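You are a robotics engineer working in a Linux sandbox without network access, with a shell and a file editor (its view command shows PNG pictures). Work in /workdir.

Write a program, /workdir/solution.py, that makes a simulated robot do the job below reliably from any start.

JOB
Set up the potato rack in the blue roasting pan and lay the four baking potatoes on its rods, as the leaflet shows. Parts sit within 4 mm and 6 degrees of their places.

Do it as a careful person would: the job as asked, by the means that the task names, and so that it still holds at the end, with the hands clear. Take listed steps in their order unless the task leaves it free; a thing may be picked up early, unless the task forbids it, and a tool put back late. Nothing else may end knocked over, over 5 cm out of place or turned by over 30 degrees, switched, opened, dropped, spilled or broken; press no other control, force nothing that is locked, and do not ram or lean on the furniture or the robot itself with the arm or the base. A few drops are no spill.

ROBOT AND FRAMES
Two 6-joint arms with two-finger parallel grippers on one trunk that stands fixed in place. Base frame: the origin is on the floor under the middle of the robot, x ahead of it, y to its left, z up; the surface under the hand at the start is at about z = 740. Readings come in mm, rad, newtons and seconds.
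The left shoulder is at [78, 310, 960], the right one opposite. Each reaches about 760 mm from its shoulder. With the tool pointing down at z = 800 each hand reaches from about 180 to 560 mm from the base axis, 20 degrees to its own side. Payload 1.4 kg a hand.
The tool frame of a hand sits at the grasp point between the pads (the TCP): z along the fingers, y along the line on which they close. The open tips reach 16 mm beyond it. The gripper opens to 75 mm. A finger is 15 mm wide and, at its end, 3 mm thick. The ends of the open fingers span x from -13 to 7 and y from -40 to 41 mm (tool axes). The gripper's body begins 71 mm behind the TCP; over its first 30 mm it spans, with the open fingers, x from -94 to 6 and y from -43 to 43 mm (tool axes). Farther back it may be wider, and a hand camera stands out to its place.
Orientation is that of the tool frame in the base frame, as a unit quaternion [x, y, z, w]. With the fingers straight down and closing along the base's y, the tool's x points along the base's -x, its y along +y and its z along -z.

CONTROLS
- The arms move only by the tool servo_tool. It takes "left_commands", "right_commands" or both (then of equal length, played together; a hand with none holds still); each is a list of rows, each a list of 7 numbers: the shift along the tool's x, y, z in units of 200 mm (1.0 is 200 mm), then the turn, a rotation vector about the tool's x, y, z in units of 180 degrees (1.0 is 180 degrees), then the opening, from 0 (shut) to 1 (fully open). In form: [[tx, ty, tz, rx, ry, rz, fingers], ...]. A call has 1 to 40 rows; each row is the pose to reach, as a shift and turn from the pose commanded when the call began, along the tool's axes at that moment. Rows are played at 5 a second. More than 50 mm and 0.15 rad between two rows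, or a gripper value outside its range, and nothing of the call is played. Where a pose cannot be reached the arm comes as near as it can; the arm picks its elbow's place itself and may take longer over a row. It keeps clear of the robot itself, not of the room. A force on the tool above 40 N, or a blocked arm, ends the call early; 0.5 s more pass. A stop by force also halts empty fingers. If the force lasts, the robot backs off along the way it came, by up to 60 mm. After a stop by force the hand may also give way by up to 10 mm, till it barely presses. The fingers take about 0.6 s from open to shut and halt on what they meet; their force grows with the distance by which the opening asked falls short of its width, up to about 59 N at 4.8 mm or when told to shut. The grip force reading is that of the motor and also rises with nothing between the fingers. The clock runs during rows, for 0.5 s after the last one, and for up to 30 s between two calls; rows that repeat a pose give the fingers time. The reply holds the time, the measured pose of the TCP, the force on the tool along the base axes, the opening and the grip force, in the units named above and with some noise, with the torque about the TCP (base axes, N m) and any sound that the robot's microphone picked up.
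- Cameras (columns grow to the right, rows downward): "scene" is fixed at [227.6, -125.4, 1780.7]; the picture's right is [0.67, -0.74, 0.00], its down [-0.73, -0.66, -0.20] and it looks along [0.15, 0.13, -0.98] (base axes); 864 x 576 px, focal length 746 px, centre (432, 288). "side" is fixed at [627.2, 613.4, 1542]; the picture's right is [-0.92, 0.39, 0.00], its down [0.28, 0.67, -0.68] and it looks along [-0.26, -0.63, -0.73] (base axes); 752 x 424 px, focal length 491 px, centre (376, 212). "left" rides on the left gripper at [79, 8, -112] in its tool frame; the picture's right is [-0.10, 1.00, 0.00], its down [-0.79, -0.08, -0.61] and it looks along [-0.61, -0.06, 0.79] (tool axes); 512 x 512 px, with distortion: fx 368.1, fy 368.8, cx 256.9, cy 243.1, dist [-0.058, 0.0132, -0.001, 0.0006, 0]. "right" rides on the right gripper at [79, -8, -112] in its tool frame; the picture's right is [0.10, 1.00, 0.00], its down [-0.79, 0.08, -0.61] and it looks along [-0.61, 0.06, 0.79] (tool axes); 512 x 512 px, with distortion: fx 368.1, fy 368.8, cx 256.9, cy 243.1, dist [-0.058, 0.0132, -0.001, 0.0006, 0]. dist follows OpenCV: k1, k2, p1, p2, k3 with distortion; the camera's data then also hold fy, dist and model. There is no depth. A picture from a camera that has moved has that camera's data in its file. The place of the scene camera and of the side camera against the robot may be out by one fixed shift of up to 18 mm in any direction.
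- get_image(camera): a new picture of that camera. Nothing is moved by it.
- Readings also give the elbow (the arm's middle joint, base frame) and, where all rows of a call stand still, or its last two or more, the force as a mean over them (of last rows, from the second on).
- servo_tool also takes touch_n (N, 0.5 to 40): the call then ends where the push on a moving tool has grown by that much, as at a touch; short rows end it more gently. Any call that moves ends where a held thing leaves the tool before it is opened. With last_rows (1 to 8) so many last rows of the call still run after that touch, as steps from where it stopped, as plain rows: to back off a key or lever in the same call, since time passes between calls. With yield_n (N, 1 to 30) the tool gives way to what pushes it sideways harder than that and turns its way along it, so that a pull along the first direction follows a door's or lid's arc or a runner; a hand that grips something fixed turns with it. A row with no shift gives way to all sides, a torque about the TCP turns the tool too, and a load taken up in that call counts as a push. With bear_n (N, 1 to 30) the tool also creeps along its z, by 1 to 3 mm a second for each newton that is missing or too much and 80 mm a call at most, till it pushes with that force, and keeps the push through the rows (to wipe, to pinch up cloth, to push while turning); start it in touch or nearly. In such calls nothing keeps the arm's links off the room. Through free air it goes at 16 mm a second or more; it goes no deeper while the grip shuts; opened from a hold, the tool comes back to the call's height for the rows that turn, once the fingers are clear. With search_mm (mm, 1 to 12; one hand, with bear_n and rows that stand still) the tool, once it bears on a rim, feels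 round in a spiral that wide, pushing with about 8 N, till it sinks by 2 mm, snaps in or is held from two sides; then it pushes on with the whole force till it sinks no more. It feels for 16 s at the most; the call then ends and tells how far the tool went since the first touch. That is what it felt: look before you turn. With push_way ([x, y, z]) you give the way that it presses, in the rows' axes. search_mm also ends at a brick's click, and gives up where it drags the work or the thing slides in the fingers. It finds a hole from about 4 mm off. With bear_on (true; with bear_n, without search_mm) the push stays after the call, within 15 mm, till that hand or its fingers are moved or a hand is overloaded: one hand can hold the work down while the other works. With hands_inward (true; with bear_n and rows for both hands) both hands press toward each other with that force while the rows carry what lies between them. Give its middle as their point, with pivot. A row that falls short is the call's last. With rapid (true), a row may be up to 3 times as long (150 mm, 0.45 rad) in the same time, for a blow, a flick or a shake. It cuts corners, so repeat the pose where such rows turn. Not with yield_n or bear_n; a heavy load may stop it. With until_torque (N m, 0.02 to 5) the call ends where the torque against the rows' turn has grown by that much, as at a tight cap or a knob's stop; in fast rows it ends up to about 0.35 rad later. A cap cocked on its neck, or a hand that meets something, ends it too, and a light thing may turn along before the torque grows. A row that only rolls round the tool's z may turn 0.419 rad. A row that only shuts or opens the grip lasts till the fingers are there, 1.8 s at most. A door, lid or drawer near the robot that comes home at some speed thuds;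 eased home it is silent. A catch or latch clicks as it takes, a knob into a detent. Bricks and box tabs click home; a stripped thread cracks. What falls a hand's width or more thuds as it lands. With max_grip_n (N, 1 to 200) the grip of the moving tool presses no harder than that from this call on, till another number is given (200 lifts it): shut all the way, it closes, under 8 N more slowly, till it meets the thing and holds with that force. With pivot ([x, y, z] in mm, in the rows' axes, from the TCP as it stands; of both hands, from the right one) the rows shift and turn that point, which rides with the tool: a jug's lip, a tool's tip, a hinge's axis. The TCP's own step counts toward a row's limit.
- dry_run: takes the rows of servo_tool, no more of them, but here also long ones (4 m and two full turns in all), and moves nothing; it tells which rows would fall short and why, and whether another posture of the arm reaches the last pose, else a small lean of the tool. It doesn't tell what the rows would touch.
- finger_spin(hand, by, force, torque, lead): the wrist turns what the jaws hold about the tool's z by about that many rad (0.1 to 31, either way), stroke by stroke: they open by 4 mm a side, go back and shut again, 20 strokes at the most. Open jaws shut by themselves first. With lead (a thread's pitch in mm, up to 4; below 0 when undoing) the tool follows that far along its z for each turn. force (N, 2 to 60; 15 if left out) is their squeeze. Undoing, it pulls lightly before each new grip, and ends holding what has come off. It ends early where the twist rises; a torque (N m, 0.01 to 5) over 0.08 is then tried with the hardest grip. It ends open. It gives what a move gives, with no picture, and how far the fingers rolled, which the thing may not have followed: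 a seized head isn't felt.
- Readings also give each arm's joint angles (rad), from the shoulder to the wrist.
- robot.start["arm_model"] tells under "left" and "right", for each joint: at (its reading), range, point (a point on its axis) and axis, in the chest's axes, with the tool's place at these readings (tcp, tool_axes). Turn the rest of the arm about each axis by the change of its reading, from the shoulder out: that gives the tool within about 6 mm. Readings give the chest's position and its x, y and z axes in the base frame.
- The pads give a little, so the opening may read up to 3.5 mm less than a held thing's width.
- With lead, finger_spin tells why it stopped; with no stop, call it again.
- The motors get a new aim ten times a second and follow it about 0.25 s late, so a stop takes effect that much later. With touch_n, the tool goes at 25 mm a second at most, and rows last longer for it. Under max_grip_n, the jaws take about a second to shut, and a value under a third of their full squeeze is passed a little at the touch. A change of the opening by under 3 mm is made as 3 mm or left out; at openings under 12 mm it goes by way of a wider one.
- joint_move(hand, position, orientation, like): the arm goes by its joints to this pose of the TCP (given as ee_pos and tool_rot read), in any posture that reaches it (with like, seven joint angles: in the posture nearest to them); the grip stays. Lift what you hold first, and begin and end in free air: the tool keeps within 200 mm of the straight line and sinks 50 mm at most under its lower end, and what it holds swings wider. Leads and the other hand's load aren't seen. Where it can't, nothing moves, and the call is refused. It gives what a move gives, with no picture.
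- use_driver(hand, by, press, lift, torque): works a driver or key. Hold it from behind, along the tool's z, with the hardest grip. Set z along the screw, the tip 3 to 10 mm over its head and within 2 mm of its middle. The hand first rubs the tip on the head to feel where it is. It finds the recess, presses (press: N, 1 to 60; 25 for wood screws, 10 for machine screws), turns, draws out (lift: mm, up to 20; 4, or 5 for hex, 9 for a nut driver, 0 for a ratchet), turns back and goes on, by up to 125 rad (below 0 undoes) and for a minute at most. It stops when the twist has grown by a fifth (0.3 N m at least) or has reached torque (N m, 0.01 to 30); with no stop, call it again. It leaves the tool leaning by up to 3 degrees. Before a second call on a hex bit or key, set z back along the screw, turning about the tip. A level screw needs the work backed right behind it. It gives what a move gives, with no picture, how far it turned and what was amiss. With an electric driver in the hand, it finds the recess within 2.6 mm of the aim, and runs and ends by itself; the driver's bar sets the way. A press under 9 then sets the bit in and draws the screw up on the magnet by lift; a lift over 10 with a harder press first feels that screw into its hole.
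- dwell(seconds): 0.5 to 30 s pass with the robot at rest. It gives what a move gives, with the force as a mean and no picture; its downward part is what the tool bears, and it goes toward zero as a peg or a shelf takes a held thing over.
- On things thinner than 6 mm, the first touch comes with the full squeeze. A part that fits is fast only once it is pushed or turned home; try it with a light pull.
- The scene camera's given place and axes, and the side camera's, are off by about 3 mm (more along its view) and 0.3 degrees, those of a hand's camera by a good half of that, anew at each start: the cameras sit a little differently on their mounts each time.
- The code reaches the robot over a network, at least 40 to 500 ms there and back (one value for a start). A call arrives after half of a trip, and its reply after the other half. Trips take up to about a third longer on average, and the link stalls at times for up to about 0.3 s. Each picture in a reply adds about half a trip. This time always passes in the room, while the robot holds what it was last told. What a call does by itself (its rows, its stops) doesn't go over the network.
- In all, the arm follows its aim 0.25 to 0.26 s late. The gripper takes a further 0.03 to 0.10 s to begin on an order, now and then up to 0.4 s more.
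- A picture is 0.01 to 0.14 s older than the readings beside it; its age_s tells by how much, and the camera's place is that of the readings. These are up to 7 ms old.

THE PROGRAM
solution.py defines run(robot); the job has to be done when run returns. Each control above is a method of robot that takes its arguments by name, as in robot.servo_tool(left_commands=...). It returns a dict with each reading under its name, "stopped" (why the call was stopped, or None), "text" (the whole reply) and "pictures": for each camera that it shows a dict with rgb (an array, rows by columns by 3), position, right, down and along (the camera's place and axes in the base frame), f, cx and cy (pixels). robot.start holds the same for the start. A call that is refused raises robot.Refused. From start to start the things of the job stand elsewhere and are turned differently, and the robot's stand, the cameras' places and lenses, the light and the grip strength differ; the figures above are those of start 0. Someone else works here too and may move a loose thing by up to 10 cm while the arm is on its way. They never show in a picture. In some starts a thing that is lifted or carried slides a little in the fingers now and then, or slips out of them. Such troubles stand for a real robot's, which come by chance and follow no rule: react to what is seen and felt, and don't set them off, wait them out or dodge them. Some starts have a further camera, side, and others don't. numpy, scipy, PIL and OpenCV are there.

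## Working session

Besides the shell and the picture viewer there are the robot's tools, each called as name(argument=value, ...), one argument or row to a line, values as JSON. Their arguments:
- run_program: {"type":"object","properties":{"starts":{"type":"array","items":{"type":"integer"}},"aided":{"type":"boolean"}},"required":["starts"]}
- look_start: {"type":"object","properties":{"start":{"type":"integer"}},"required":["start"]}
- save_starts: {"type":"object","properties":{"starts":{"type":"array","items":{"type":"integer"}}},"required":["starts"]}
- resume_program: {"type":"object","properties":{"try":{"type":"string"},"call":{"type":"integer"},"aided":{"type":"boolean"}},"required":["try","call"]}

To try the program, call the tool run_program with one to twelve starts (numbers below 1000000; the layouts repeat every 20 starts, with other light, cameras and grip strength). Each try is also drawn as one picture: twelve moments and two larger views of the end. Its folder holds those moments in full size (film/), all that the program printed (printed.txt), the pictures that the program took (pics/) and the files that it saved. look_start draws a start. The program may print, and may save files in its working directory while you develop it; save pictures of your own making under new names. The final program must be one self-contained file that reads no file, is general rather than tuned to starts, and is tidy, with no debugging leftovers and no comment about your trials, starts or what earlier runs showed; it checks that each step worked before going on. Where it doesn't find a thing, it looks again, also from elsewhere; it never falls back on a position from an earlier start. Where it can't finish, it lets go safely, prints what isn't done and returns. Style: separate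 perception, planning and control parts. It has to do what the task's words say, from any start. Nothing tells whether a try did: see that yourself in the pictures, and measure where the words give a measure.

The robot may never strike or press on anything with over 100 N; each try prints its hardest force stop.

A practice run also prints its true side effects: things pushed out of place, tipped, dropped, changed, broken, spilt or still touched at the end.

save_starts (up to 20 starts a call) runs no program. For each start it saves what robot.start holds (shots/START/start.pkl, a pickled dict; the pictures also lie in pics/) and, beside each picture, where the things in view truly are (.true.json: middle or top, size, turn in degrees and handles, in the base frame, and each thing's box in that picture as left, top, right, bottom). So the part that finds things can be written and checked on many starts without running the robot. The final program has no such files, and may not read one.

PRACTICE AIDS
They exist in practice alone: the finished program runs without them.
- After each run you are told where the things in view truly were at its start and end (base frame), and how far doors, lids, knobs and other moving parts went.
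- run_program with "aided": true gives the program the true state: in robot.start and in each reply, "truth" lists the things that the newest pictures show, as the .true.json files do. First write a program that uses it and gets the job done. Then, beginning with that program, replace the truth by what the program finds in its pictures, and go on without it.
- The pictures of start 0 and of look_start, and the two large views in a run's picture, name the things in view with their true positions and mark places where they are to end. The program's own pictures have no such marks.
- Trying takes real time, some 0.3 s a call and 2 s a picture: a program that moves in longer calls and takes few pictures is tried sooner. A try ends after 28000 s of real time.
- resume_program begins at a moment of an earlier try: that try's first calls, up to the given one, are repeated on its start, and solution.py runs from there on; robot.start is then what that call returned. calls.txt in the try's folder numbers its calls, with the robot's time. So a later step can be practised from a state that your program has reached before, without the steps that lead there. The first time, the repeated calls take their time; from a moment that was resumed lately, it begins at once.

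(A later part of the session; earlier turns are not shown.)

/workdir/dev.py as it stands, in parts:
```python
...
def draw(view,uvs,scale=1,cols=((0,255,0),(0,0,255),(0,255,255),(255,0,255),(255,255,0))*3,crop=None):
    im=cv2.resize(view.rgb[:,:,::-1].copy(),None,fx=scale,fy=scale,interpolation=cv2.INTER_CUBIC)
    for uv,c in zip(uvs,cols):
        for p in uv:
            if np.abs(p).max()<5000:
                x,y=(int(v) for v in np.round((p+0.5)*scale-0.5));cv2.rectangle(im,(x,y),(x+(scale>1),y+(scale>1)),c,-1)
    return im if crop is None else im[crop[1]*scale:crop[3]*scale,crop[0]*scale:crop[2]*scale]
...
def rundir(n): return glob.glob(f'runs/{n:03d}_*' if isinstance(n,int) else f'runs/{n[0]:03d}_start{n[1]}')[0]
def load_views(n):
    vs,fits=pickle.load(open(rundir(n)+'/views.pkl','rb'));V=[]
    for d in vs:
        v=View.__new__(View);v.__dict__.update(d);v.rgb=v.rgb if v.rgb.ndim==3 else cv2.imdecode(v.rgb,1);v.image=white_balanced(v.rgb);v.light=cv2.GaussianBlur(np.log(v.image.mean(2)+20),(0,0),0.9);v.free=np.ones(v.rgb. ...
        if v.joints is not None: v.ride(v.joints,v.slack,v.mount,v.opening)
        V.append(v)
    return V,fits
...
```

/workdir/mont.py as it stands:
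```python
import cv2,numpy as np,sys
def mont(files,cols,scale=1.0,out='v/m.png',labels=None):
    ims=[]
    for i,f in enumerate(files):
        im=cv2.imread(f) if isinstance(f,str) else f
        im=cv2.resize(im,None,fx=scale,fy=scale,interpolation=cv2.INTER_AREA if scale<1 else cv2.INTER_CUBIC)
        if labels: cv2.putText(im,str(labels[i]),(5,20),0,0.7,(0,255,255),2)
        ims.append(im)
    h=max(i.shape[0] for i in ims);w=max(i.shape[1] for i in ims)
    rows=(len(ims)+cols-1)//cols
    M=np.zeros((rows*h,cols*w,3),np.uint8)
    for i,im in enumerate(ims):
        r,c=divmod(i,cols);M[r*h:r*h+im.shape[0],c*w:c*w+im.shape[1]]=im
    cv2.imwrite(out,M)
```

run_program(
  starts=[0,1,2,3,4,5,6,7,8,9,10,12],
  aided=true,
)

```text
start 0: the program ran to its end; ended at 163 s after 89 calls; force stops 0; side effects: none; picture: runs/028_start0/film.png
truly, at the start (base frame, mm): roasting pan middle [535.0, -57.0, 754.0], turned -91.0 degrees; notched plate middle [350.0, -19.0, 772.0], turned -103.0 degrees; notched plate middle [396.0, -30.0, 772.0], turned -103.0 degrees; rack rod middle [490.0, -260.0, 762.0], turned -16.0 degrees; rack rod middle [481.0, -291.0, 762.0], turned -16.0 degrees; rack rod middle [472.0, -323.0, 762.0], turned -16.0 degrees; rack rod middle [464.0, -355.0, 762.0], turned -16.0 degrees; baking potato middle [434.0, 140.0, 760.0], turned -6.0 degrees; baking potato middle [436.0, 238.0, 760.0], turned 175.0 degrees; baking potato middle [561.0, 150.0, 760.0], turned -178.0 degrees; baking potato middle [560.0, 228.0, 760.0], turned 7.0 degrees; plate holder middle [373.0, -25.0, 749.0], turned -103.0 degrees; rod rest middle [477.0, -308.0, 751.0], turned -106.0 degrees; ricing disc middle [480.0, -500.0,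 761.0], turned -90.0 degrees; spacer sleeve middle [380.0, -530.0, 761.0], turned -90.0 degrees; disc rest middle [480.0, -500.0, 750.0], turned -90.0 degrees
truly, at the end (base frame, mm): roasting pan middle [535.0, -57.0, 754.0], turned -91.0 degrees; notched plate middle [532.0, 52.0, 782.0], turned 0.0 degrees; notched plate middle [396.0, -31.0, 772.0], turned -103.0 degrees; rack rod middle [488.0, -259.0, 762.0], turned -16.0 degrees; rack rod middle [481.0, -292.0, 762.0], turned -16.0 degrees; rack rod middle [472.0, -323.0, 762.0], turned -16.0 degrees; rack rod middle [464.0, -355.0, 762.0], turned -16.0 degrees; baking potato middle [434.0, 140.0, 760.0], turned -6.0 degrees; baking potato middle [436.0, 238.0, 760.0], turned 175.0 degrees; baking potato middle [561.0, 150.0, 760.0], turned -178.0 degrees; baking potato middle [560.0, 228.0, 760.0], turned 7.0 degrees; spacer sleeve middle [380.0, -530.0, 761.0], turned -90.0 degrees; spacer sleeve middle [380.0, -600.0, 761.0], turned -90.0 degrees; ricing disc middle [480.0, -500.0, 761.0], turned -90.0 degrees; disc rest middle [480.0, -500.0, 750.0], turned -90.0 degrees; rod rest middle [477.0, -308.0, 751.0], turned -106.0 degrees
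rod0 [([488.0, -259.0, 762.0], -16.0, 27), ([481.0, -292.0, 762.0], -16.0, 9), ([472.0, -323.0, 762.0], -16.0, 9), ([464.0, -355.0, 762.0], -16.0, 9)]
plate left 1 [([532.0, 52.0, 782.0], 0.0, 9), ([396.0, -30.0, 772.0], -103.0, 0)]
plate right second [([532.0, 52.0, 782.0], 0.0, 9), ([396.0, -31.0, 772.0], -103.0, 0)]

start 1: the program ran to its end; ended at 167 s after 100 calls; force stops 0; side effects: none; picture: runs/028_start1/film.png
truly, at the start (base frame, mm): roasting pan middle [585.0, 0.0, 754.0], turned -90.0 degrees; notched plate middle [394.0, 27.0, 772.0], turned -80.0 degrees; notched plate middle [441.0, 35.0, 772.0], turned -80.0 degrees; rack rod middle [490.0, -190.0, 762.0], turned 11.0 degrees; rack rod middle [496.0, -223.0, 762.0], turned 11.0 degrees; rack rod middle [502.0, -255.0, 762.0], turned 11.0 degrees; rack rod middle [508.0, -287.0, 762.0], turned 11.0 degrees; baking potato middle [484.0, 190.0, 760.0], turned -6.0 degrees; baking potato middle [486.0, 288.0, 760.0], turned 175.0 degrees; baking potato middle [611.0, 200.0, 760.0], turned -178.0 degrees; baking potato middle [610.0, 278.0, 760.0], turned 7.0 degrees; spacer sleeve middle [430.0, -480.0, 761.0], turned -90.0 degrees; spacer sleeve middle [430.0, -550.0, 761.0], turned -90.0 degrees; ricing disc middle [530.0, -450.0, 761.0], turned -90.0 degrees; disc rest middle [530.0, -450.0, 750.0], turned -90.0 degrees; press plunger middle [530.0, -550.0, 797.0], turned -90.0 degrees
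truly, at the end (base frame, mm): roasting pan middle [585.0, 0.0, 754.0], turned -90.0 degrees; notched plate middle [394.0, 27.0, 772.0], turned -80.0 degrees; notched plate middle [466.0, 39.0, 755.0], turned -83.0 degrees; rack rod middle [559.0, -74.0, 765.0], turned 89.0 degrees; rack rod middle [496.0, -223.0, 762.0], turned 11.0 degrees; rack rod middle [502.0, -255.0, 762.0], turned 11.0 degrees; rack rod middle [508.0, -287.0, 762.0], turned 11.0 degrees; baking potato middle [484.0, 190.0, 760.0], turned -6.0 degrees; baking potato middle [486.0, 288.0, 760.0], turned 175.0 degrees; baking potato middle [611.0, 200.0, 760.0], turned -178.0 degrees; baking potato middle [610.0, 278.0, 760.0], turned 7.0 degrees; spacer sleeve middle [430.0, -480.0, 761.0], turned -90.0 degrees; spacer sleeve middle [430.0, -550.0, 761.0], turned -90.0 degrees; ricing disc middle [530.0, -450.0, 761.0], turned -90.0 degrees; disc rest middle [530.0, -450.0, 750.0], turned -90.0 degrees; press plunger middle [530.0, -550.0, 797.0], turned -90.0 degrees
rod2 [([559.0, -74.0, 765.0], 89.0, 11), ([496.0, -223.0, 762.0], 11.0, 9), ([502.0, -255.0, 762.0], 11.0, 9), ([508.0, -287.0, 762.0], 11.0, 9)]
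plate left 0 [([394.0, 27.0, 772.0], -80.0, 0), ([441.0, 35.0, 772.0], -80.0, 0)]
plate right second [([394.0, 27.0, 772.0], -80.0, 0), ([466.0, 39.0, 755.0], -83.0, 116)]

start 2: the program ran to its end; ended at 161 s after 91 calls; force stops 0; side effects: none; picture: runs/028_start2/film.png
truly, at the start (base frame, mm): roasting pan middle [567.0, -14.0, 754.0], turned -91.0 degrees; notched plate middle [373.0, 32.0, 772.0], turned -93.0 degrees; notched plate middle [421.0, 30.0, 772.0], turned -93.0 degrees; rack rod middle [518.0, -225.0, 762.0], turned 4.0 degrees; rack rod middle [521.0, -258.0, 762.0], turned 4.0 degrees; rack rod middle [523.0, -291.0, 762.0], turned 4.0 degrees; rack rod middle [525.0, -324.0, 762.0], turned 4.0 degrees; baking potato middle [484.0, 190.0, 760.0], turned -6.0 degrees; baking potato middle [486.0, 288.0, 760.0], turned 175.0 degrees; baking potato middle [611.0, 200.0, 760.0], turned -178.0 degrees; baking potato middle [610.0, 278.0, 760.0], turned 7.0 degrees; spacer sleeve middle [430.0, -480.0, 761.0], turned -90.0 degrees; spacer sleeve middle [430.0, -550.0, 761.0], turned -90.0 degrees; plate holder middle [397.0, 31.0, 749.0], turned -93.0 degrees; ricing disc middle [530.0, -450.0, 761.0], turned -90.0 degrees; disc rest middle [530.0, -450.0, 750.0], turned -90.0 degrees
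truly, at the end (base frame, mm): roasting pan middle [567.0, -14.0, 754.0], turned -91.0 degrees; notched plate middle [371.0, 32.0, 772.0], turned -94.0 degrees; notched plate middle [570.0, -124.0, 792.0], turned 179.0 degrees; rack rod middle [544.0, -85.0, 765.0], turned 89.0 degrees; rack rod middle [521.0, -258.0, 762.0], turned 4.0 degrees; rack rod middle [523.0, -291.0, 762.0], turned 4.0 degrees; rack rod middle [525.0, -324.0, 762.0], turned 4.0 degrees; baking potato middle [484.0, 190.0, 760.0], turned -6.0 degrees; baking potato middle [486.0, 288.0, 760.0], turned 175.0 degrees; baking potato middle [611.0, 200.0, 760.0], turned -178.0 degrees; baking potato middle [610.0, 278.0, 760.0], turned 7.0 degrees; spacer sleeve middle [430.0, -480.0, 761.0], turned -90.0 degrees; spacer sleeve middle [430.0, -550.0, 761.0], turned -90.0 degrees; ricing disc middle [530.0, -450.0, 761.0], turned -90.0 degrees; disc rest middle [530.0, -450.0, 750.0], turned -90.0 degrees; press plunger middle [530.0, -550.0, 797.0], turned -90.0 degrees
rod2 [([544.0, -85.0, 765.0], 89.0, 11), ([521.0, -258.0, 762.0], 4.0, 9), ([523.0, -291.0, 762.0], 4.0, 9), ([525.0, -324.0, 762.0], 4.0, 9)]
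plate right 1 [([373.0, 32.0, 772.0], -93.0, 0), ([570.0, -124.0, 792.0], 179.0, 18)]
plate left second [([371.0, 32.0, 772.0], -94.0, 5), ([570.0, -124.0, 792.0], 179.0, 18)]

start 3: the program ran to its end; ended at 178 s after 88 calls; force stops 0; side effects: roast plate0 on the floor; picture: runs/028_start3/film.png
truly, at the start (base frame, mm): roasting pan middle [535.0, 0.0, 754.0], turned -90.0 degrees; notched plate middle [331.0, -12.0, 772.0], turned -96.0 degrees; notched plate middle [379.0, -17.0, 772.0], turned -96.0 degrees; rack rod middle [453.0, -218.0, 762.0], turned -8.0 degrees; rack rod middle [448.0, -251.0, 762.0], turned -8.0 degrees; rack rod middle [443.0, -284.0, 762.0], turned -8.0 degrees; rack rod middle [438.0, -316.0, 762.0], turned -8.0 degrees; baking potato middle [434.0, 190.0, 760.0], turned -6.0 degrees; baking potato middle [436.0, 288.0, 760.0], turned 175.0 degrees; baking potato middle [561.0, 200.0, 760.0], turned -178.0 degrees; baking potato middle [560.0, 278.0, 760.0], turned 7.0 degrees; plate holder middle [355.0, -15.0, 749.0], turned -96.0 degrees; rod rest middle [445.0, -268.0, 751.0], turned -98.0 degrees; spacer sleeve middle [380.0, -480.0, 761.0], turned -90.0 degrees; ricing disc middle [480.0, -450.0, 761.0], turned -90.0 degrees; disc rest middle [480.0, -450.0, 750.0], turned -90.0 degrees
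truly, at the end (base frame, mm): roasting pan middle [535.0, 0.0, 754.0], turned -90.0 degrees; notched plate middle [276.0, 55.0, 2.0], turned -95.0 degrees; notched plate middle [381.0, -19.0, 772.0], turned -96.0 degrees; rack rod middle [447.0, -219.0, 762.0], turned -8.0 degrees; rack rod middle [448.0, -251.0, 762.0], turned -8.0 degrees; rack rod middle [443.0, -284.0, 762.0], turned -8.0 degrees; rack rod middle [438.0, -316.0, 762.0], turned -8.0 degrees; baking potato middle [434.0, 190.0, 760.0], turned -6.0 degrees; baking potato middle [436.0, 288.0, 760.0], turned 175.0 degrees; baking potato middle [561.0, 200.0, 760.0], turned -178.0 degrees; baking potato middle [560.0, 278.0, 760.0], turned 7.0 degrees; spacer sleeve middle [380.0, -480.0, 761.0], turned -90.0 degrees; spacer sleeve middle [380.0, -550.0, 761.0], turned -90.0 degrees; ricing disc middle [480.0, -450.0, 761.0], turned -90.0 degrees; disc rest middle [480.0, -450.0, 750.0], turned -90.0 degrees; press plunger middle [480.0, -550.0, 797.0], turned -90.0 degrees
rod0 [([447.0, -219.0, 762.0], -8.0, 9), ([448.0, -251.0, 762.0], -8.0, 9), ([443.0, -284.0, 762.0], -8.0, 9), ([438.0, -316.0, 762.0], -8.0, 9)]
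plate left 0 [([276.0, 55.0, 2.0], -95.0, 90), ([379.0, -17.0, 772.0], -96.0, 0)]
plate right second [([276.0, 55.0, 2.0], -95.0, 90), ([381.0, -19.0, 772.0], -96.0, 8)]

start 4: the program ran to its end; ended at 173 s after 92 calls; force stops 0; side effects: none; picture: runs/028_start4/film.png
truly, at the start (base frame, mm): roasting pan middle [564.0, -57.0, 754.0], turned -93.0 degrees; notched plate middle [390.0, -11.0, 772.0], turned -92.0 degrees; notched plate middle [438.0, -13.0, 772.0], turned -92.0 degrees; rack rod middle [539.0, -283.0, 762.0], turned -12.0 degrees; rack rod middle [532.0, -315.0, 762.0], turned -12.0 degrees; rack rod middle [525.0, -347.0, 762.0], turned -12.0 degrees; rack rod middle [518.0, -380.0, 762.0], turned -12.0 degrees; baking potato middle [484.0, 140.0, 760.0], turned -6.0 degrees; baking potato middle [486.0, 238.0, 760.0], turned 175.0 degrees; baking potato middle [611.0, 150.0, 760.0], turned -178.0 degrees; baking potato middle [610.0, 228.0, 760.0], turned 7.0 degrees; spacer sleeve middle [430.0, -530.0, 761.0], turned -90.0 degrees; spacer sleeve middle [430.0, -600.0, 761.0], turned -90.0 degrees; ricing disc middle [530.0, -500.0, 761.0], turned -90.0 degrees; press plunger middle [530.0, -600.0, 797.0], turned -90.0 degrees; disc rest middle [530.0, -500.0, 750.0], turned -90.0 degrees
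truly, at the end (base frame, mm): roasting pan middle [564.0, -57.0, 754.0], turned -93.0 degrees; notched plate middle [387.0, -11.0, 772.0], turned -92.0 degrees; notched plate middle [438.0, -18.0, 778.0], turned -91.0 degrees; rack rod middle [537.0, -238.0, 747.0], turned -10.0 degrees; rack rod middle [532.0, -315.0, 762.0], turned -12.0 degrees; rack rod middle [525.0, -347.0, 762.0], turned -12.0 degrees; rack rod middle [518.0, -380.0, 762.0], turned -12.0 degrees; baking potato middle [484.0, 140.0, 760.0], turned -6.0 degrees; baking potato middle [486.0, 238.0, 760.0], turned 175.0 degrees; baking potato middle [611.0, 150.0, 760.0], turned -178.0 degrees; baking potato middle [610.0, 228.0, 760.0], turned 7.0 degrees; spacer sleeve middle [430.0, -530.0, 761.0], turned -90.0 degrees; spacer sleeve middle [430.0, -600.0, 761.0], turned -90.0 degrees; ricing disc middle [530.0, -500.0, 761.0], turned -90.0 degrees; disc rest middle [530.0, -500.0, 750.0], turned -90.0 degrees; rod rest middle [528.0, -332.0, 751.0], turned -102.0 degrees
rod1 [([537.0, -238.0, 747.0], -10.0, 153), ([532.0, -315.0, 762.0], -12.0, 9), ([525.0, -347.0, 762.0], -12.0, 9), ([518.0, -380.0, 762.0], -12.0, 9)]
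plate left 0 [([388.0, -11.0, 772.0], -92.0, 8), ([438.0, -12.0, 772.0], -92.0, 0)]
plate right second [([387.0, -11.0, 772.0], -92.0, 8), ([438.0, -18.0, 778.0], -91.0, 5)]

start 5: the program ran to its end; ended at 160 s after 91 calls; force stops 0; side effects: none; picture: runs/028_start5/film.png
truly, at the start (base frame, mm): roasting pan middle [585.0, -50.0, 754.0], turned -90.0 degrees; notched plate middle [370.0, -16.0, 772.0], turned -89.0 degrees; notched plate middle [418.0, -16.0, 772.0], turned -89.0 degrees; rack rod middle [490.0, -261.0, 762.0], turned -2.0 degrees; rack rod middle [489.0, -294.0, 762.0], turned -2.0 degrees; rack rod middle [487.0, -327.0, 762.0], turned -2.0 degrees; rack rod middle [486.0, -360.0, 762.0], turned -2.0 degrees; baking potato middle [484.0, 140.0, 760.0], turned -6.0 degrees; baking potato middle [486.0, 238.0, 760.0], turned 175.0 degrees; baking potato middle [611.0, 150.0, 760.0], turned -178.0 degrees; baking potato middle [610.0, 228.0, 760.0], turned 7.0 degrees; spacer sleeve middle [430.0, -530.0, 761.0], turned -90.0 degrees; spacer sleeve middle [430.0, -600.0, 761.0], turned -90.0 degrees; ricing disc middle [530.0, -500.0, 761.0], turned -90.0 degrees; disc rest middle [530.0, -500.0, 750.0], turned -90.0 degrees; rod rest middle [488.0, -311.0, 751.0], turned -92.0 degrees
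truly, at the end (base frame, mm): roasting pan middle [585.0, -50.0, 754.0], turned -90.0 degrees; notched plate middle [367.0, -17.0, 772.0], turned -89.0 degrees; notched plate middle [418.0, -17.0, 772.0], turned -89.0 degrees; rack rod middle [506.0, -154.0, 772.0], turned 23.0 degrees; rack rod middle [489.0, -294.0, 762.0], turned -2.0 degrees; rack rod middle [487.0, -327.0, 762.0], turned -2.0 degrees; rack rod middle [486.0, -360.0, 762.0], turned -2.0 degrees; baking potato middle [484.0, 140.0, 760.0], turned -6.0 degrees; baking potato middle [486.0, 238.0, 760.0], turned 175.0 degrees; baking potato middle [611.0, 150.0, 760.0], turned -178.0 degrees; baking potato middle [610.0, 228.0, 760.0], turned 7.0 degrees; spacer sleeve middle [430.0, -530.0, 761.0], turned -90.0 degrees; spacer sleeve middle [430.0, -600.0, 761.0], turned -90.0 degrees; rod rest middle [488.0, -311.0, 751.0], turned -92.0 degrees; ricing disc middle [530.0, -500.0, 761.0], turned -90.0 degrees; disc rest middle [530.0, -500.0, 750.0], turned -90.0 degrees
rod1 [([506.0, -154.0, 772.0], 23.0, 25), ([489.0, -294.0, 762.0], -2.0, 9), ([487.0, -327.0, 762.0], -2.0, 9), ([486.0, -360.0, 762.0], -2.0, 9)]
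plate left 0 [([368.0, -17.0, 772.0], -89.0, 8), ([418.0, -16.0, 772.0], -89.0, 0)]
plate right second [([367.0, -17.0, 772.0], -89.0, 8), ([418.0, -17.0, 772.0], -89.0, 0)]

start 6: the program ran to its end; ended at 142 s after 72 calls; force stops 0; side effects: none; picture: runs/028_start6/film.png
truly, at the start (base frame, mm): roasting pan middle [523.0, -8.0, 754.0], turned -88.0 degrees; notched plate middle [329.0, -19.0, 772.0], turned -92.0 degrees; notched plate middle [377.0, -21.0, 772.0], turned -92.0 degrees; rack rod middle [500.0, -204.0, 762.0], turned 2.0 degrees; rack rod middle [501.0, -237.0, 762.0], turned 2.0 degrees; rack rod middle [502.0, -270.0, 762.0], turned 2.0 degrees; rack rod middle [504.0, -303.0, 762.0], turned 2.0 degrees; baking potato middle [434.0, 190.0, 760.0], turned -6.0 degrees; baking potato middle [436.0, 288.0, 760.0], turned 175.0 degrees; baking potato middle [561.0, 200.0, 760.0], turned -178.0 degrees; baking potato middle [560.0, 278.0, 760.0], turned 7.0 degrees; plate holder middle [353.0, -20.0, 749.0], turned -92.0 degrees; rod rest middle [502.0, -254.0, 751.0], turned -88.0 degrees
truly, at the end (base frame, mm): roasting pan middle [523.0, -8.0, 754.0], turned -88.0 degrees; notched plate middle [326.0, -19.0, 772.0], turned -92.0 degrees; notched plate middle [355.0, -21.0, 765.0], turned -92.0 degrees; rack rod middle [504.0, -81.0, 765.0], turned 92.0 degrees; rack rod middle [501.0, -237.0, 762.0], turned 2.0 degrees; rack rod middle [502.0, -270.0, 762.0], turned 2.0 degrees; rack rod middle [504.0, -303.0, 762.0], turned 2.0 degrees; baking potato middle [434.0, 190.0, 760.0], turned -6.0 degrees; baking potato middle [436.0, 288.0, 760.0], turned 175.0 degrees; baking potato middle [561.0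, 200.0, 760.0], turned -178.0 degrees; baking potato middle [560.0, 278.0, 760.0], turned 7.0 degrees; plate holder middle [353.0, -20.0, 749.0], turned -92.0 degrees; spacer sleeve middle [380.0, -480.0, 761.0], turned -90.0 degrees; spacer sleeve middle [380.0, -550.0, 761.0], turned -90.0 degrees; ricing disc middle [480.0, -450.0, 761.0], turned -90.0 degrees; disc rest middle [480.0, -450.0, 750.0], turned -90.0 degrees
rod2 [([504.0, -81.0, 765.0], 92.0, 11), ([501.0, -237.0, 762.0], 2.0, 9), ([502.0, -270.0, 762.0], 2.0, 9), ([504.0, -303.0, 762.0], 2.0, 9)]
plate right 0 [([326.0, -19.0, 772.0], -92.0, 9), ([355.0, -21.0, 765.0], -92.0, 78)]
trouble the holder isn't where it was

start 7: the program ran to its end; ended at 166 s after 91 calls; force stops 0; side effects: none; picture: runs/028_start7/film.png
truly, at the start (base frame, mm): roasting pan middle [574.0, -107.0, 754.0], turned -94.0 degrees; notched plate middle [384.0, -150.0, 772.0], turned -85.0 degrees; notched plate middle [432.0, -146.0, 772.0], turned -85.0 degrees; rack rod middle [517.0, -319.0, 762.0], turned -3.0 degrees; rack rod middle [516.0, -352.0, 762.0], turned -3.0 degrees; rack rod middle [514.0, -384.0, 762.0], turned -3.0 degrees; rack rod middle [512.0, -417.0, 762.0], turned -3.0 degrees; baking potato middle [484.0, 90.0, 760.0], turned -6.0 degrees; baking potato middle [486.0, 188.0, 760.0], turned 175.0 degrees; baking potato middle [611.0, 100.0, 760.0], turned -178.0 degrees; baking potato middle [610.0, 178.0, 760.0], turned 7.0 degrees; plate holder middle [408.0, -148.0, 749.0], turned -85.0 degrees; rod rest middle [515.0, -369.0, 751.0], turned -93.0 degrees; spacer sleeve middle [430.0, -580.0, 761.0], turned -90.0 degrees; ricing disc middle [530.0, -550.0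, 761.0], turned -90.0 degrees; disc rest middle [530.0, -550.0, 750.0], turned -90.0 degrees
truly, at the end (base frame, mm): roasting pan middle [574.0, -107.0, 754.0], turned -94.0 degrees; notched plate middle [383.0, -151.0, 772.0], turned -86.0 degrees; notched plate middle [434.0, -147.0, 772.0], turned -86.0 degrees; rack rod middle [545.0, -179.0, 765.0], turned 86.0 degrees; rack rod middle [516.0, -351.0, 762.0], turned -3.0 degrees; rack rod middle [514.0, -384.0, 762.0], turned -3.0 degrees; rack rod middle [512.0, -417.0, 762.0], turned -3.0 degrees; baking potato middle [484.0, 90.0, 760.0], turned -6.0 degrees; baking potato middle [486.0, 188.0, 760.0], turned 175.0 degrees; baking potato middle [611.0, 100.0, 760.0], turned -178.0 degrees; baking potato middle [610.0, 178.0, 760.0], turned 7.0 degrees; spacer sleeve middle [430.0, -580.0, 761.0], turned -90.0 degrees; rod rest middle [515.0, -368.0, 751.0], turned -93.0 degrees; spacer sleeve middle [430.0, -650.0, 761.0], turned -90.0 degrees; ricing disc middle [530.0, -550.0, 761.0], turned -90.0 degrees; disc rest middle [530.0, -550.0, 750.0], turned -90.0 degrees
rod2 [([545.0, -179.0, 765.0], 86.0, 11), ([516.0, -351.0, 762.0], -3.0, 9), ([514.0, -384.0, 762.0], -3.0, 9), ([512.0, -417.0, 762.0], -3.0, 9)]
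plate left 0 [([383.0, -151.0, 772.0], -85.0, 0), ([432.0, -146.0, 772.0], -85.0, 0)]
plate right second [([383.0, -151.0, 772.0], -86.0, 0), ([434.0, -147.0, 772.0], -86.0, 8)]

start 8: the program ran to its end; ended at 170 s after 95 calls; force stops 0; side effects: none; picture: runs/028_start8/film.png
truly, at the start (base frame, mm): roasting pan middle [575.0, 46.0, 754.0], turned -90.0 degrees; notched plate middle [399.0, 46.0, 772.0], turned -98.0 degrees; notched plate middle [446.0, 40.0, 772.0], turned -98.0 degrees; rack rod middle [489.0, -138.0, 762.0], turned 11.0 degrees; rack rod middle [495.0, -170.0, 762.0], turned 11.0 degrees; rack rod middle [502.0, -203.0, 762.0], turned 11.0 degrees; rack rod middle [508.0, -235.0, 762.0], turned 11.0 degrees; baking potato middle [484.0, 240.0, 760.0], turned -6.0 degrees; baking potato middle [486.0, 338.0, 760.0], turned 175.0 degrees; baking potato middle [611.0, 250.0, 760.0], turned -178.0 degrees; baking potato middle [610.0, 328.0, 760.0], turned 7.0 degrees; spacer sleeve middle [430.0, -430.0, 761.0], turned -90.0 degrees; spacer sleeve middle [430.0, -500.0, 761.0], turned -90.0 degrees; ricing disc middle [530.0, -400.0, 761.0], turned -90.0 degrees; press plunger middle [530.0, -500.0, 797.0], turned -90.0 degrees; disc rest middle [530.0, -400.0, 750.0], turned -90.0 degrees
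truly, at the end (base frame, mm): roasting pan middle [575.0, 46.0, 754.0], turned -90.0 degrees; notched plate middle [413.0, 46.0, 760.0], turned -100.0 degrees; notched plate middle [447.0, 41.0, 772.0], turned -98.0 degrees; rack rod middle [506.0, -61.0, 770.0], turned 5.0 degrees; rack rod middle [495.0, -170.0, 762.0], turned 11.0 degrees; rack rod middle [502.0, -203.0, 762.0], turned 11.0 degrees; rack rod middle [508.0, -235.0, 762.0], turned 11.0 degrees; baking potato middle [484.0, 240.0, 760.0], turned -6.0 degrees; baking potato middle [486.0, 338.0, 760.0], turned 175.0 degrees; baking potato middle [611.0, 250.0, 760.0], turned -178.0 degrees; baking potato middle [610.0, 328.0, 760.0], turned 7.0 degrees; spacer sleeve middle [430.0, -430.0, 761.0], turned -90.0 degrees; spacer sleeve middle [430.0, -500.0, 761.0], turned -90.0 degrees; ricing disc middle [530.0, -400.0, 761.0], turned -90.0 degrees; press plunger middle [530.0, -500.0, 797.0], turned -90.0 degrees; disc rest middle [530.0, -400.0, 750.0], turned -90.0 degrees
rod1 [([506.0, -61.0, 770.0], 5.0, 12), ([495.0, -170.0, 762.0], 11.0, 9), ([502.0, -203.0, 762.0], 11.0, 9), ([508.0, -235.0, 762.0], 11.0, 9)]
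plate left 0 [([420.0, 44.0, 765.0], -98.0, 77), ([449.0, 40.0, 772.0], -98.0, 9)]
plate right second [([413.0, 46.0, 760.0], -100.0, 90), ([447.0, 41.0, 772.0], -98.0, 0)]

start 9: the program ran to its end; ended at 184 s after 91 calls; force stops 0; side effects: none; picture: runs/028_start9/film.png
truly, at the start (base frame, mm): roasting pan middle [585.0, 50.0, 754.0], turned -90.0 degrees; notched plate middle [395.0, -10.0, 772.0], turned -102.0 degrees; notched plate middle [442.0, -20.0, 772.0], turned -102.0 degrees; rack rod middle [497.0, -172.0, 762.0], turned 11.0 degrees; rack rod middle [503.0, -204.0, 762.0], turned 11.0 degrees; rack rod middle [510.0, -237.0, 762.0], turned 11.0 degrees; rack rod middle [516.0, -269.0, 762.0], turned 11.0 degrees; baking potato middle [484.0, 240.0, 760.0], turned -6.0 degrees; baking potato middle [486.0, 338.0, 760.0], turned 175.0 degrees; baking potato middle [611.0, 250.0, 760.0], turned -178.0 degrees; baking potato middle [610.0, 328.0, 760.0], turned 7.0 degrees; spacer sleeve middle [430.0, -430.0, 761.0], turned -90.0 degrees; spacer sleeve middle [430.0, -500.0, 761.0], turned -90.0 degrees; ricing disc middle [530.0, -400.0, 761.0], turned -90.0 degrees; press plunger middle [530.0, -500.0, 797.0], turned -90.0 degrees; disc rest middle [530.0, -400.0, 750.0], turned -90.0 degrees
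truly, at the end (base frame, mm): roasting pan middle [585.0, 50.0, 754.0], turned -90.0 degrees; notched plate middle [394.0, -9.0, 772.0], turned -102.0 degrees; notched plate middle [440.0, -30.0, 778.0], turned -101.0 degrees; rack rod middle [489.0, -170.0, 764.0], turned 14.0 degrees; rack rod middle [503.0, -204.0, 762.0], turned 11.0 degrees; rack rod middle [510.0, -237.0, 762.0], turned 11.0 degrees; rack rod middle [516.0, -269.0, 762.0], turned 11.0 degrees; baking potato middle [484.0, 240.0, 760.0], turned -6.0 degrees; baking potato middle [486.0, 338.0, 760.0], turned 175.0 degrees; baking potato middle [611.0, 250.0, 760.0], turned -178.0 degrees; baking potato middle [610.0, 328.0, 760.0], turned 7.0 degrees; spacer sleeve middle [430.0, -430.0, 761.0], turned -90.0 degrees; spacer sleeve middle [430.0, -500.0, 761.0], turned -90.0 degrees; ricing disc middle [530.0, -400.0, 761.0], turned -90.0 degrees; press plunger middle [530.0, -500.0, 797.0], turned -90.0 degrees; disc rest middle [530.0, -400.0, 750.0], turned -90.0 degrees
rod0 [([489.0, -170.0, 764.0], 14.0, 38), ([503.0, -204.0, 762.0], 11.0, 9), ([510.0, -237.0, 762.0], 11.0, 9), ([516.0, -269.0, 762.0], 11.0, 9)]
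plate right 0 [([394.0, -10.0, 772.0], -102.0, 0), ([440.0, -30.0, 778.0], -101.0, 5)]
plate left second [([394.0, -9.0, 772.0], -102.0, 0), ([440.0, -30.0, 778.0], -101.0, 5)]

start 10: the program ran to its end; ended at 167 s after 89 calls; force stops 0; side effects: none; picture: runs/028_start10/film.png
truly, at the start (base frame, mm): roasting pan middle [585.0, -100.0, 754.0], turned -90.0 degrees; notched plate middle [394.0, -168.0, 772.0], turned -102.0 degrees; notched plate middle [441.0, -179.0, 772.0], turned -102.0 degrees; rack rod middle [510.0, -318.0, 762.0], turned 10.0 degrees; rack rod middle [515.0, -351.0, 762.0], turned 10.0 degrees; rack rod middle [521.0, -383.0, 762.0], turned 10.0 degrees; rack rod middle [527.0, -416.0, 762.0], turned 10.0 degrees; baking potato middle [484.0, 90.0, 760.0], turned -6.0 degrees; baking potato middle [486.0, 188.0, 760.0], turned 175.0 degrees; baking potato middle [611.0, 100.0, 760.0], turned -178.0 degrees; baking potato middle [610.0, 178.0, 760.0], turned 7.0 degrees; spacer sleeve middle [430.0, -580.0, 761.0], turned -90.0 degrees; spacer sleeve middle [430.0, -650.0, 761.0], turned -90.0 degrees; ricing disc middle [530.0, -550.0, 761.0], turned -90.0 degrees; press plunger middle [530.0, -650.0, 797.0], turned -90.0 degrees; disc rest middle [530.0, -550.0, 750.0], turned -90.0 degrees
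truly, at the end (base frame, mm): roasting pan middle [585.0, -100.0, 754.0], turned -90.0 degrees; notched plate middle [393.0, -170.0, 772.0], turned -102.0 degrees; notched plate middle [437.0, -193.0, 778.0], turned -102.0 degrees; rack rod middle [524.0, -219.0, 769.0], turned 32.0 degrees; rack rod middle [515.0, -351.0, 762.0], turned 10.0 degrees; rack rod middle [521.0, -384.0, 762.0], turned 10.0 degrees; rack rod middle [527.0, -416.0, 762.0], turned 10.0 degrees; baking potato middle [484.0, 90.0, 760.0], turned -6.0 degrees; baking potato middle [486.0, 188.0, 760.0], turned 175.0 degrees; baking potato middle [611.0, 100.0, 760.0], turned -178.0 degrees; baking potato middle [610.0, 178.0, 760.0], turned 7.0 degrees; spacer sleeve middle [430.0, -580.0, 761.0], turned -90.0 degrees; spacer sleeve middle [430.0, -650.0, 761.0], turned -90.0 degrees; rod rest middle [518.0, -368.0, 751.0], turned -80.0 degrees; ricing disc middle [530.0, -550.0, 761.0], turned -90.0 degrees; disc rest middle [530.0, -550.0, 750.0], turned -90.0 degrees
rod1 [([524.0, -219.0, 769.0], 32.0, 8), ([515.0, -351.0, 762.0], 10.0, 9), ([521.0, -384.0, 762.0], 10.0, 9), ([527.0, -416.0, 762.0], 10.0, 9)]
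plate left 0 [([393.0, -170.0, 772.0], -102.0, 0), ([438.0, -179.0, 772.0], -102.0, 5)]
plate right second [([393.0, -170.0, 772.0], -102.0, 0), ([437.0, -193.0, 778.0], -102.0, 5)]

start 12: the program ran to its end; ended at 150 s after 87 calls; force stops 0; side effects: none; picture: runs/028_start12/film.png
truly, at the start (base frame, mm): roasting pan middle [576.0, -63.0, 754.0], turned -90.0 degrees; notched plate middle [397.0, -96.0, 772.0], turned -97.0 degrees; notched plate middle [444.0, -102.0, 772.0], turned -97.0 degrees; rack rod middle [540.0, -285.0, 762.0], turned -18.0 degrees; rack rod middle [529.0, -317.0, 762.0], turned -18.0 degrees; rack rod middle [519.0, -348.0, 762.0], turned -18.0 degrees; rack rod middle [509.0, -379.0, 762.0], turned -18.0 degrees; baking potato middle [484.0, 140.0, 760.0], turned -6.0 degrees; baking potato middle [486.0, 238.0, 760.0], turned 175.0 degrees; baking potato middle [611.0, 150.0, 760.0], turned -178.0 degrees; baking potato middle [610.0, 228.0, 760.0], turned 7.0 degrees; spacer sleeve middle [430.0, -530.0, 761.0], turned -90.0 degrees; spacer sleeve middle [430.0, -600.0, 761.0], turned -90.0 degrees; ricing disc middle [530.0, -500.0, 761.0], turned -90.0 degrees; disc rest middle [530.0, -500.0, 750.0], turned -90.0 degrees; press plunger middle [530.0, -600.0, 797.0], turned -90.0 degrees
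truly, at the end (base frame, mm): roasting pan middle [576.0, -63.0, 754.0], turned -90.0 degrees; notched plate middle [394.0, -96.0, 772.0], turned -97.0 degrees; notched plate middle [449.0, -101.0, 784.0], turned -96.0 degrees; rack rod middle [536.0, -284.0, 762.0], turned -18.0 degrees; rack rod middle [529.0, -317.0, 762.0], turned -18.0 degrees; rack rod middle [519.0, -348.0, 762.0], turned -18.0 degrees; rack rod middle [509.0, -380.0, 762.0], turned -18.0 degrees; baking potato middle [484.0, 140.0, 760.0], turned -6.0 degrees; baking potato middle [486.0, 238.0, 760.0], turned 175.0 degrees; baking potato middle [611.0, 150.0, 760.0], turned -178.0 degrees; baking potato middle [610.0, 228.0, 760.0], turned 7.0 degrees; spacer sleeve middle [430.0, -530.0, 761.0], turned -90.0 degrees; spacer sleeve middle [430.0, -600.0, 761.0], turned -90.0 degrees; ricing disc middle [530.0, -500.0, 761.0], turned -90.0 degrees; disc rest middle [530.0, -500.0, 750.0], turned -90.0 degrees; rod rest middle [524.0, -333.0, 751.0], turned -108.0 degrees
rod0 [([536.0, -284.0, 762.0], -18.0, 9), ([529.0, -317.0, 762.0], -18.0, 9), ([519.0, -348.0, 762.0], -18.0, 9), ([509.0, -380.0, 762.0], -18.0, 9)]
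plate right 0 [([397.0, -96.0, 772.0], -97.0, 0), ([451.0, -101.0, 784.0], -96.0, 0)]
plate left second [([394.0, -96.0, 772.0], -97.0, 0), ([449.0, -101.0, 784.0], -96.0, 0)]
```

```bash
cd /workdir
cat > dr1.py <<'E'
from dev import *
import sys
def drops(s):
    return pickle.load(open(rundir((28,s))+'/drops.pkl','rb'))
if __name__=='__main__':
    ims=[];lab=[]
    for s,k in [(1,2),(6,1),(8,1),(8,2),(2,1),(0,1),(12,1),(10,2),(4,0),(5,0),(9,0),(1,0)]:
        V,F=load_views((28,s));tag,at,idx,_=drops(s)[k]
        ims.append(draw(V[idx[1]],[])[:370]);lab.append('%d %s'%(s,tag))
    mont(ims,4,0.75,'v/a.png',lab)
E
python3 dr1.py
```

```text
(no output)
```

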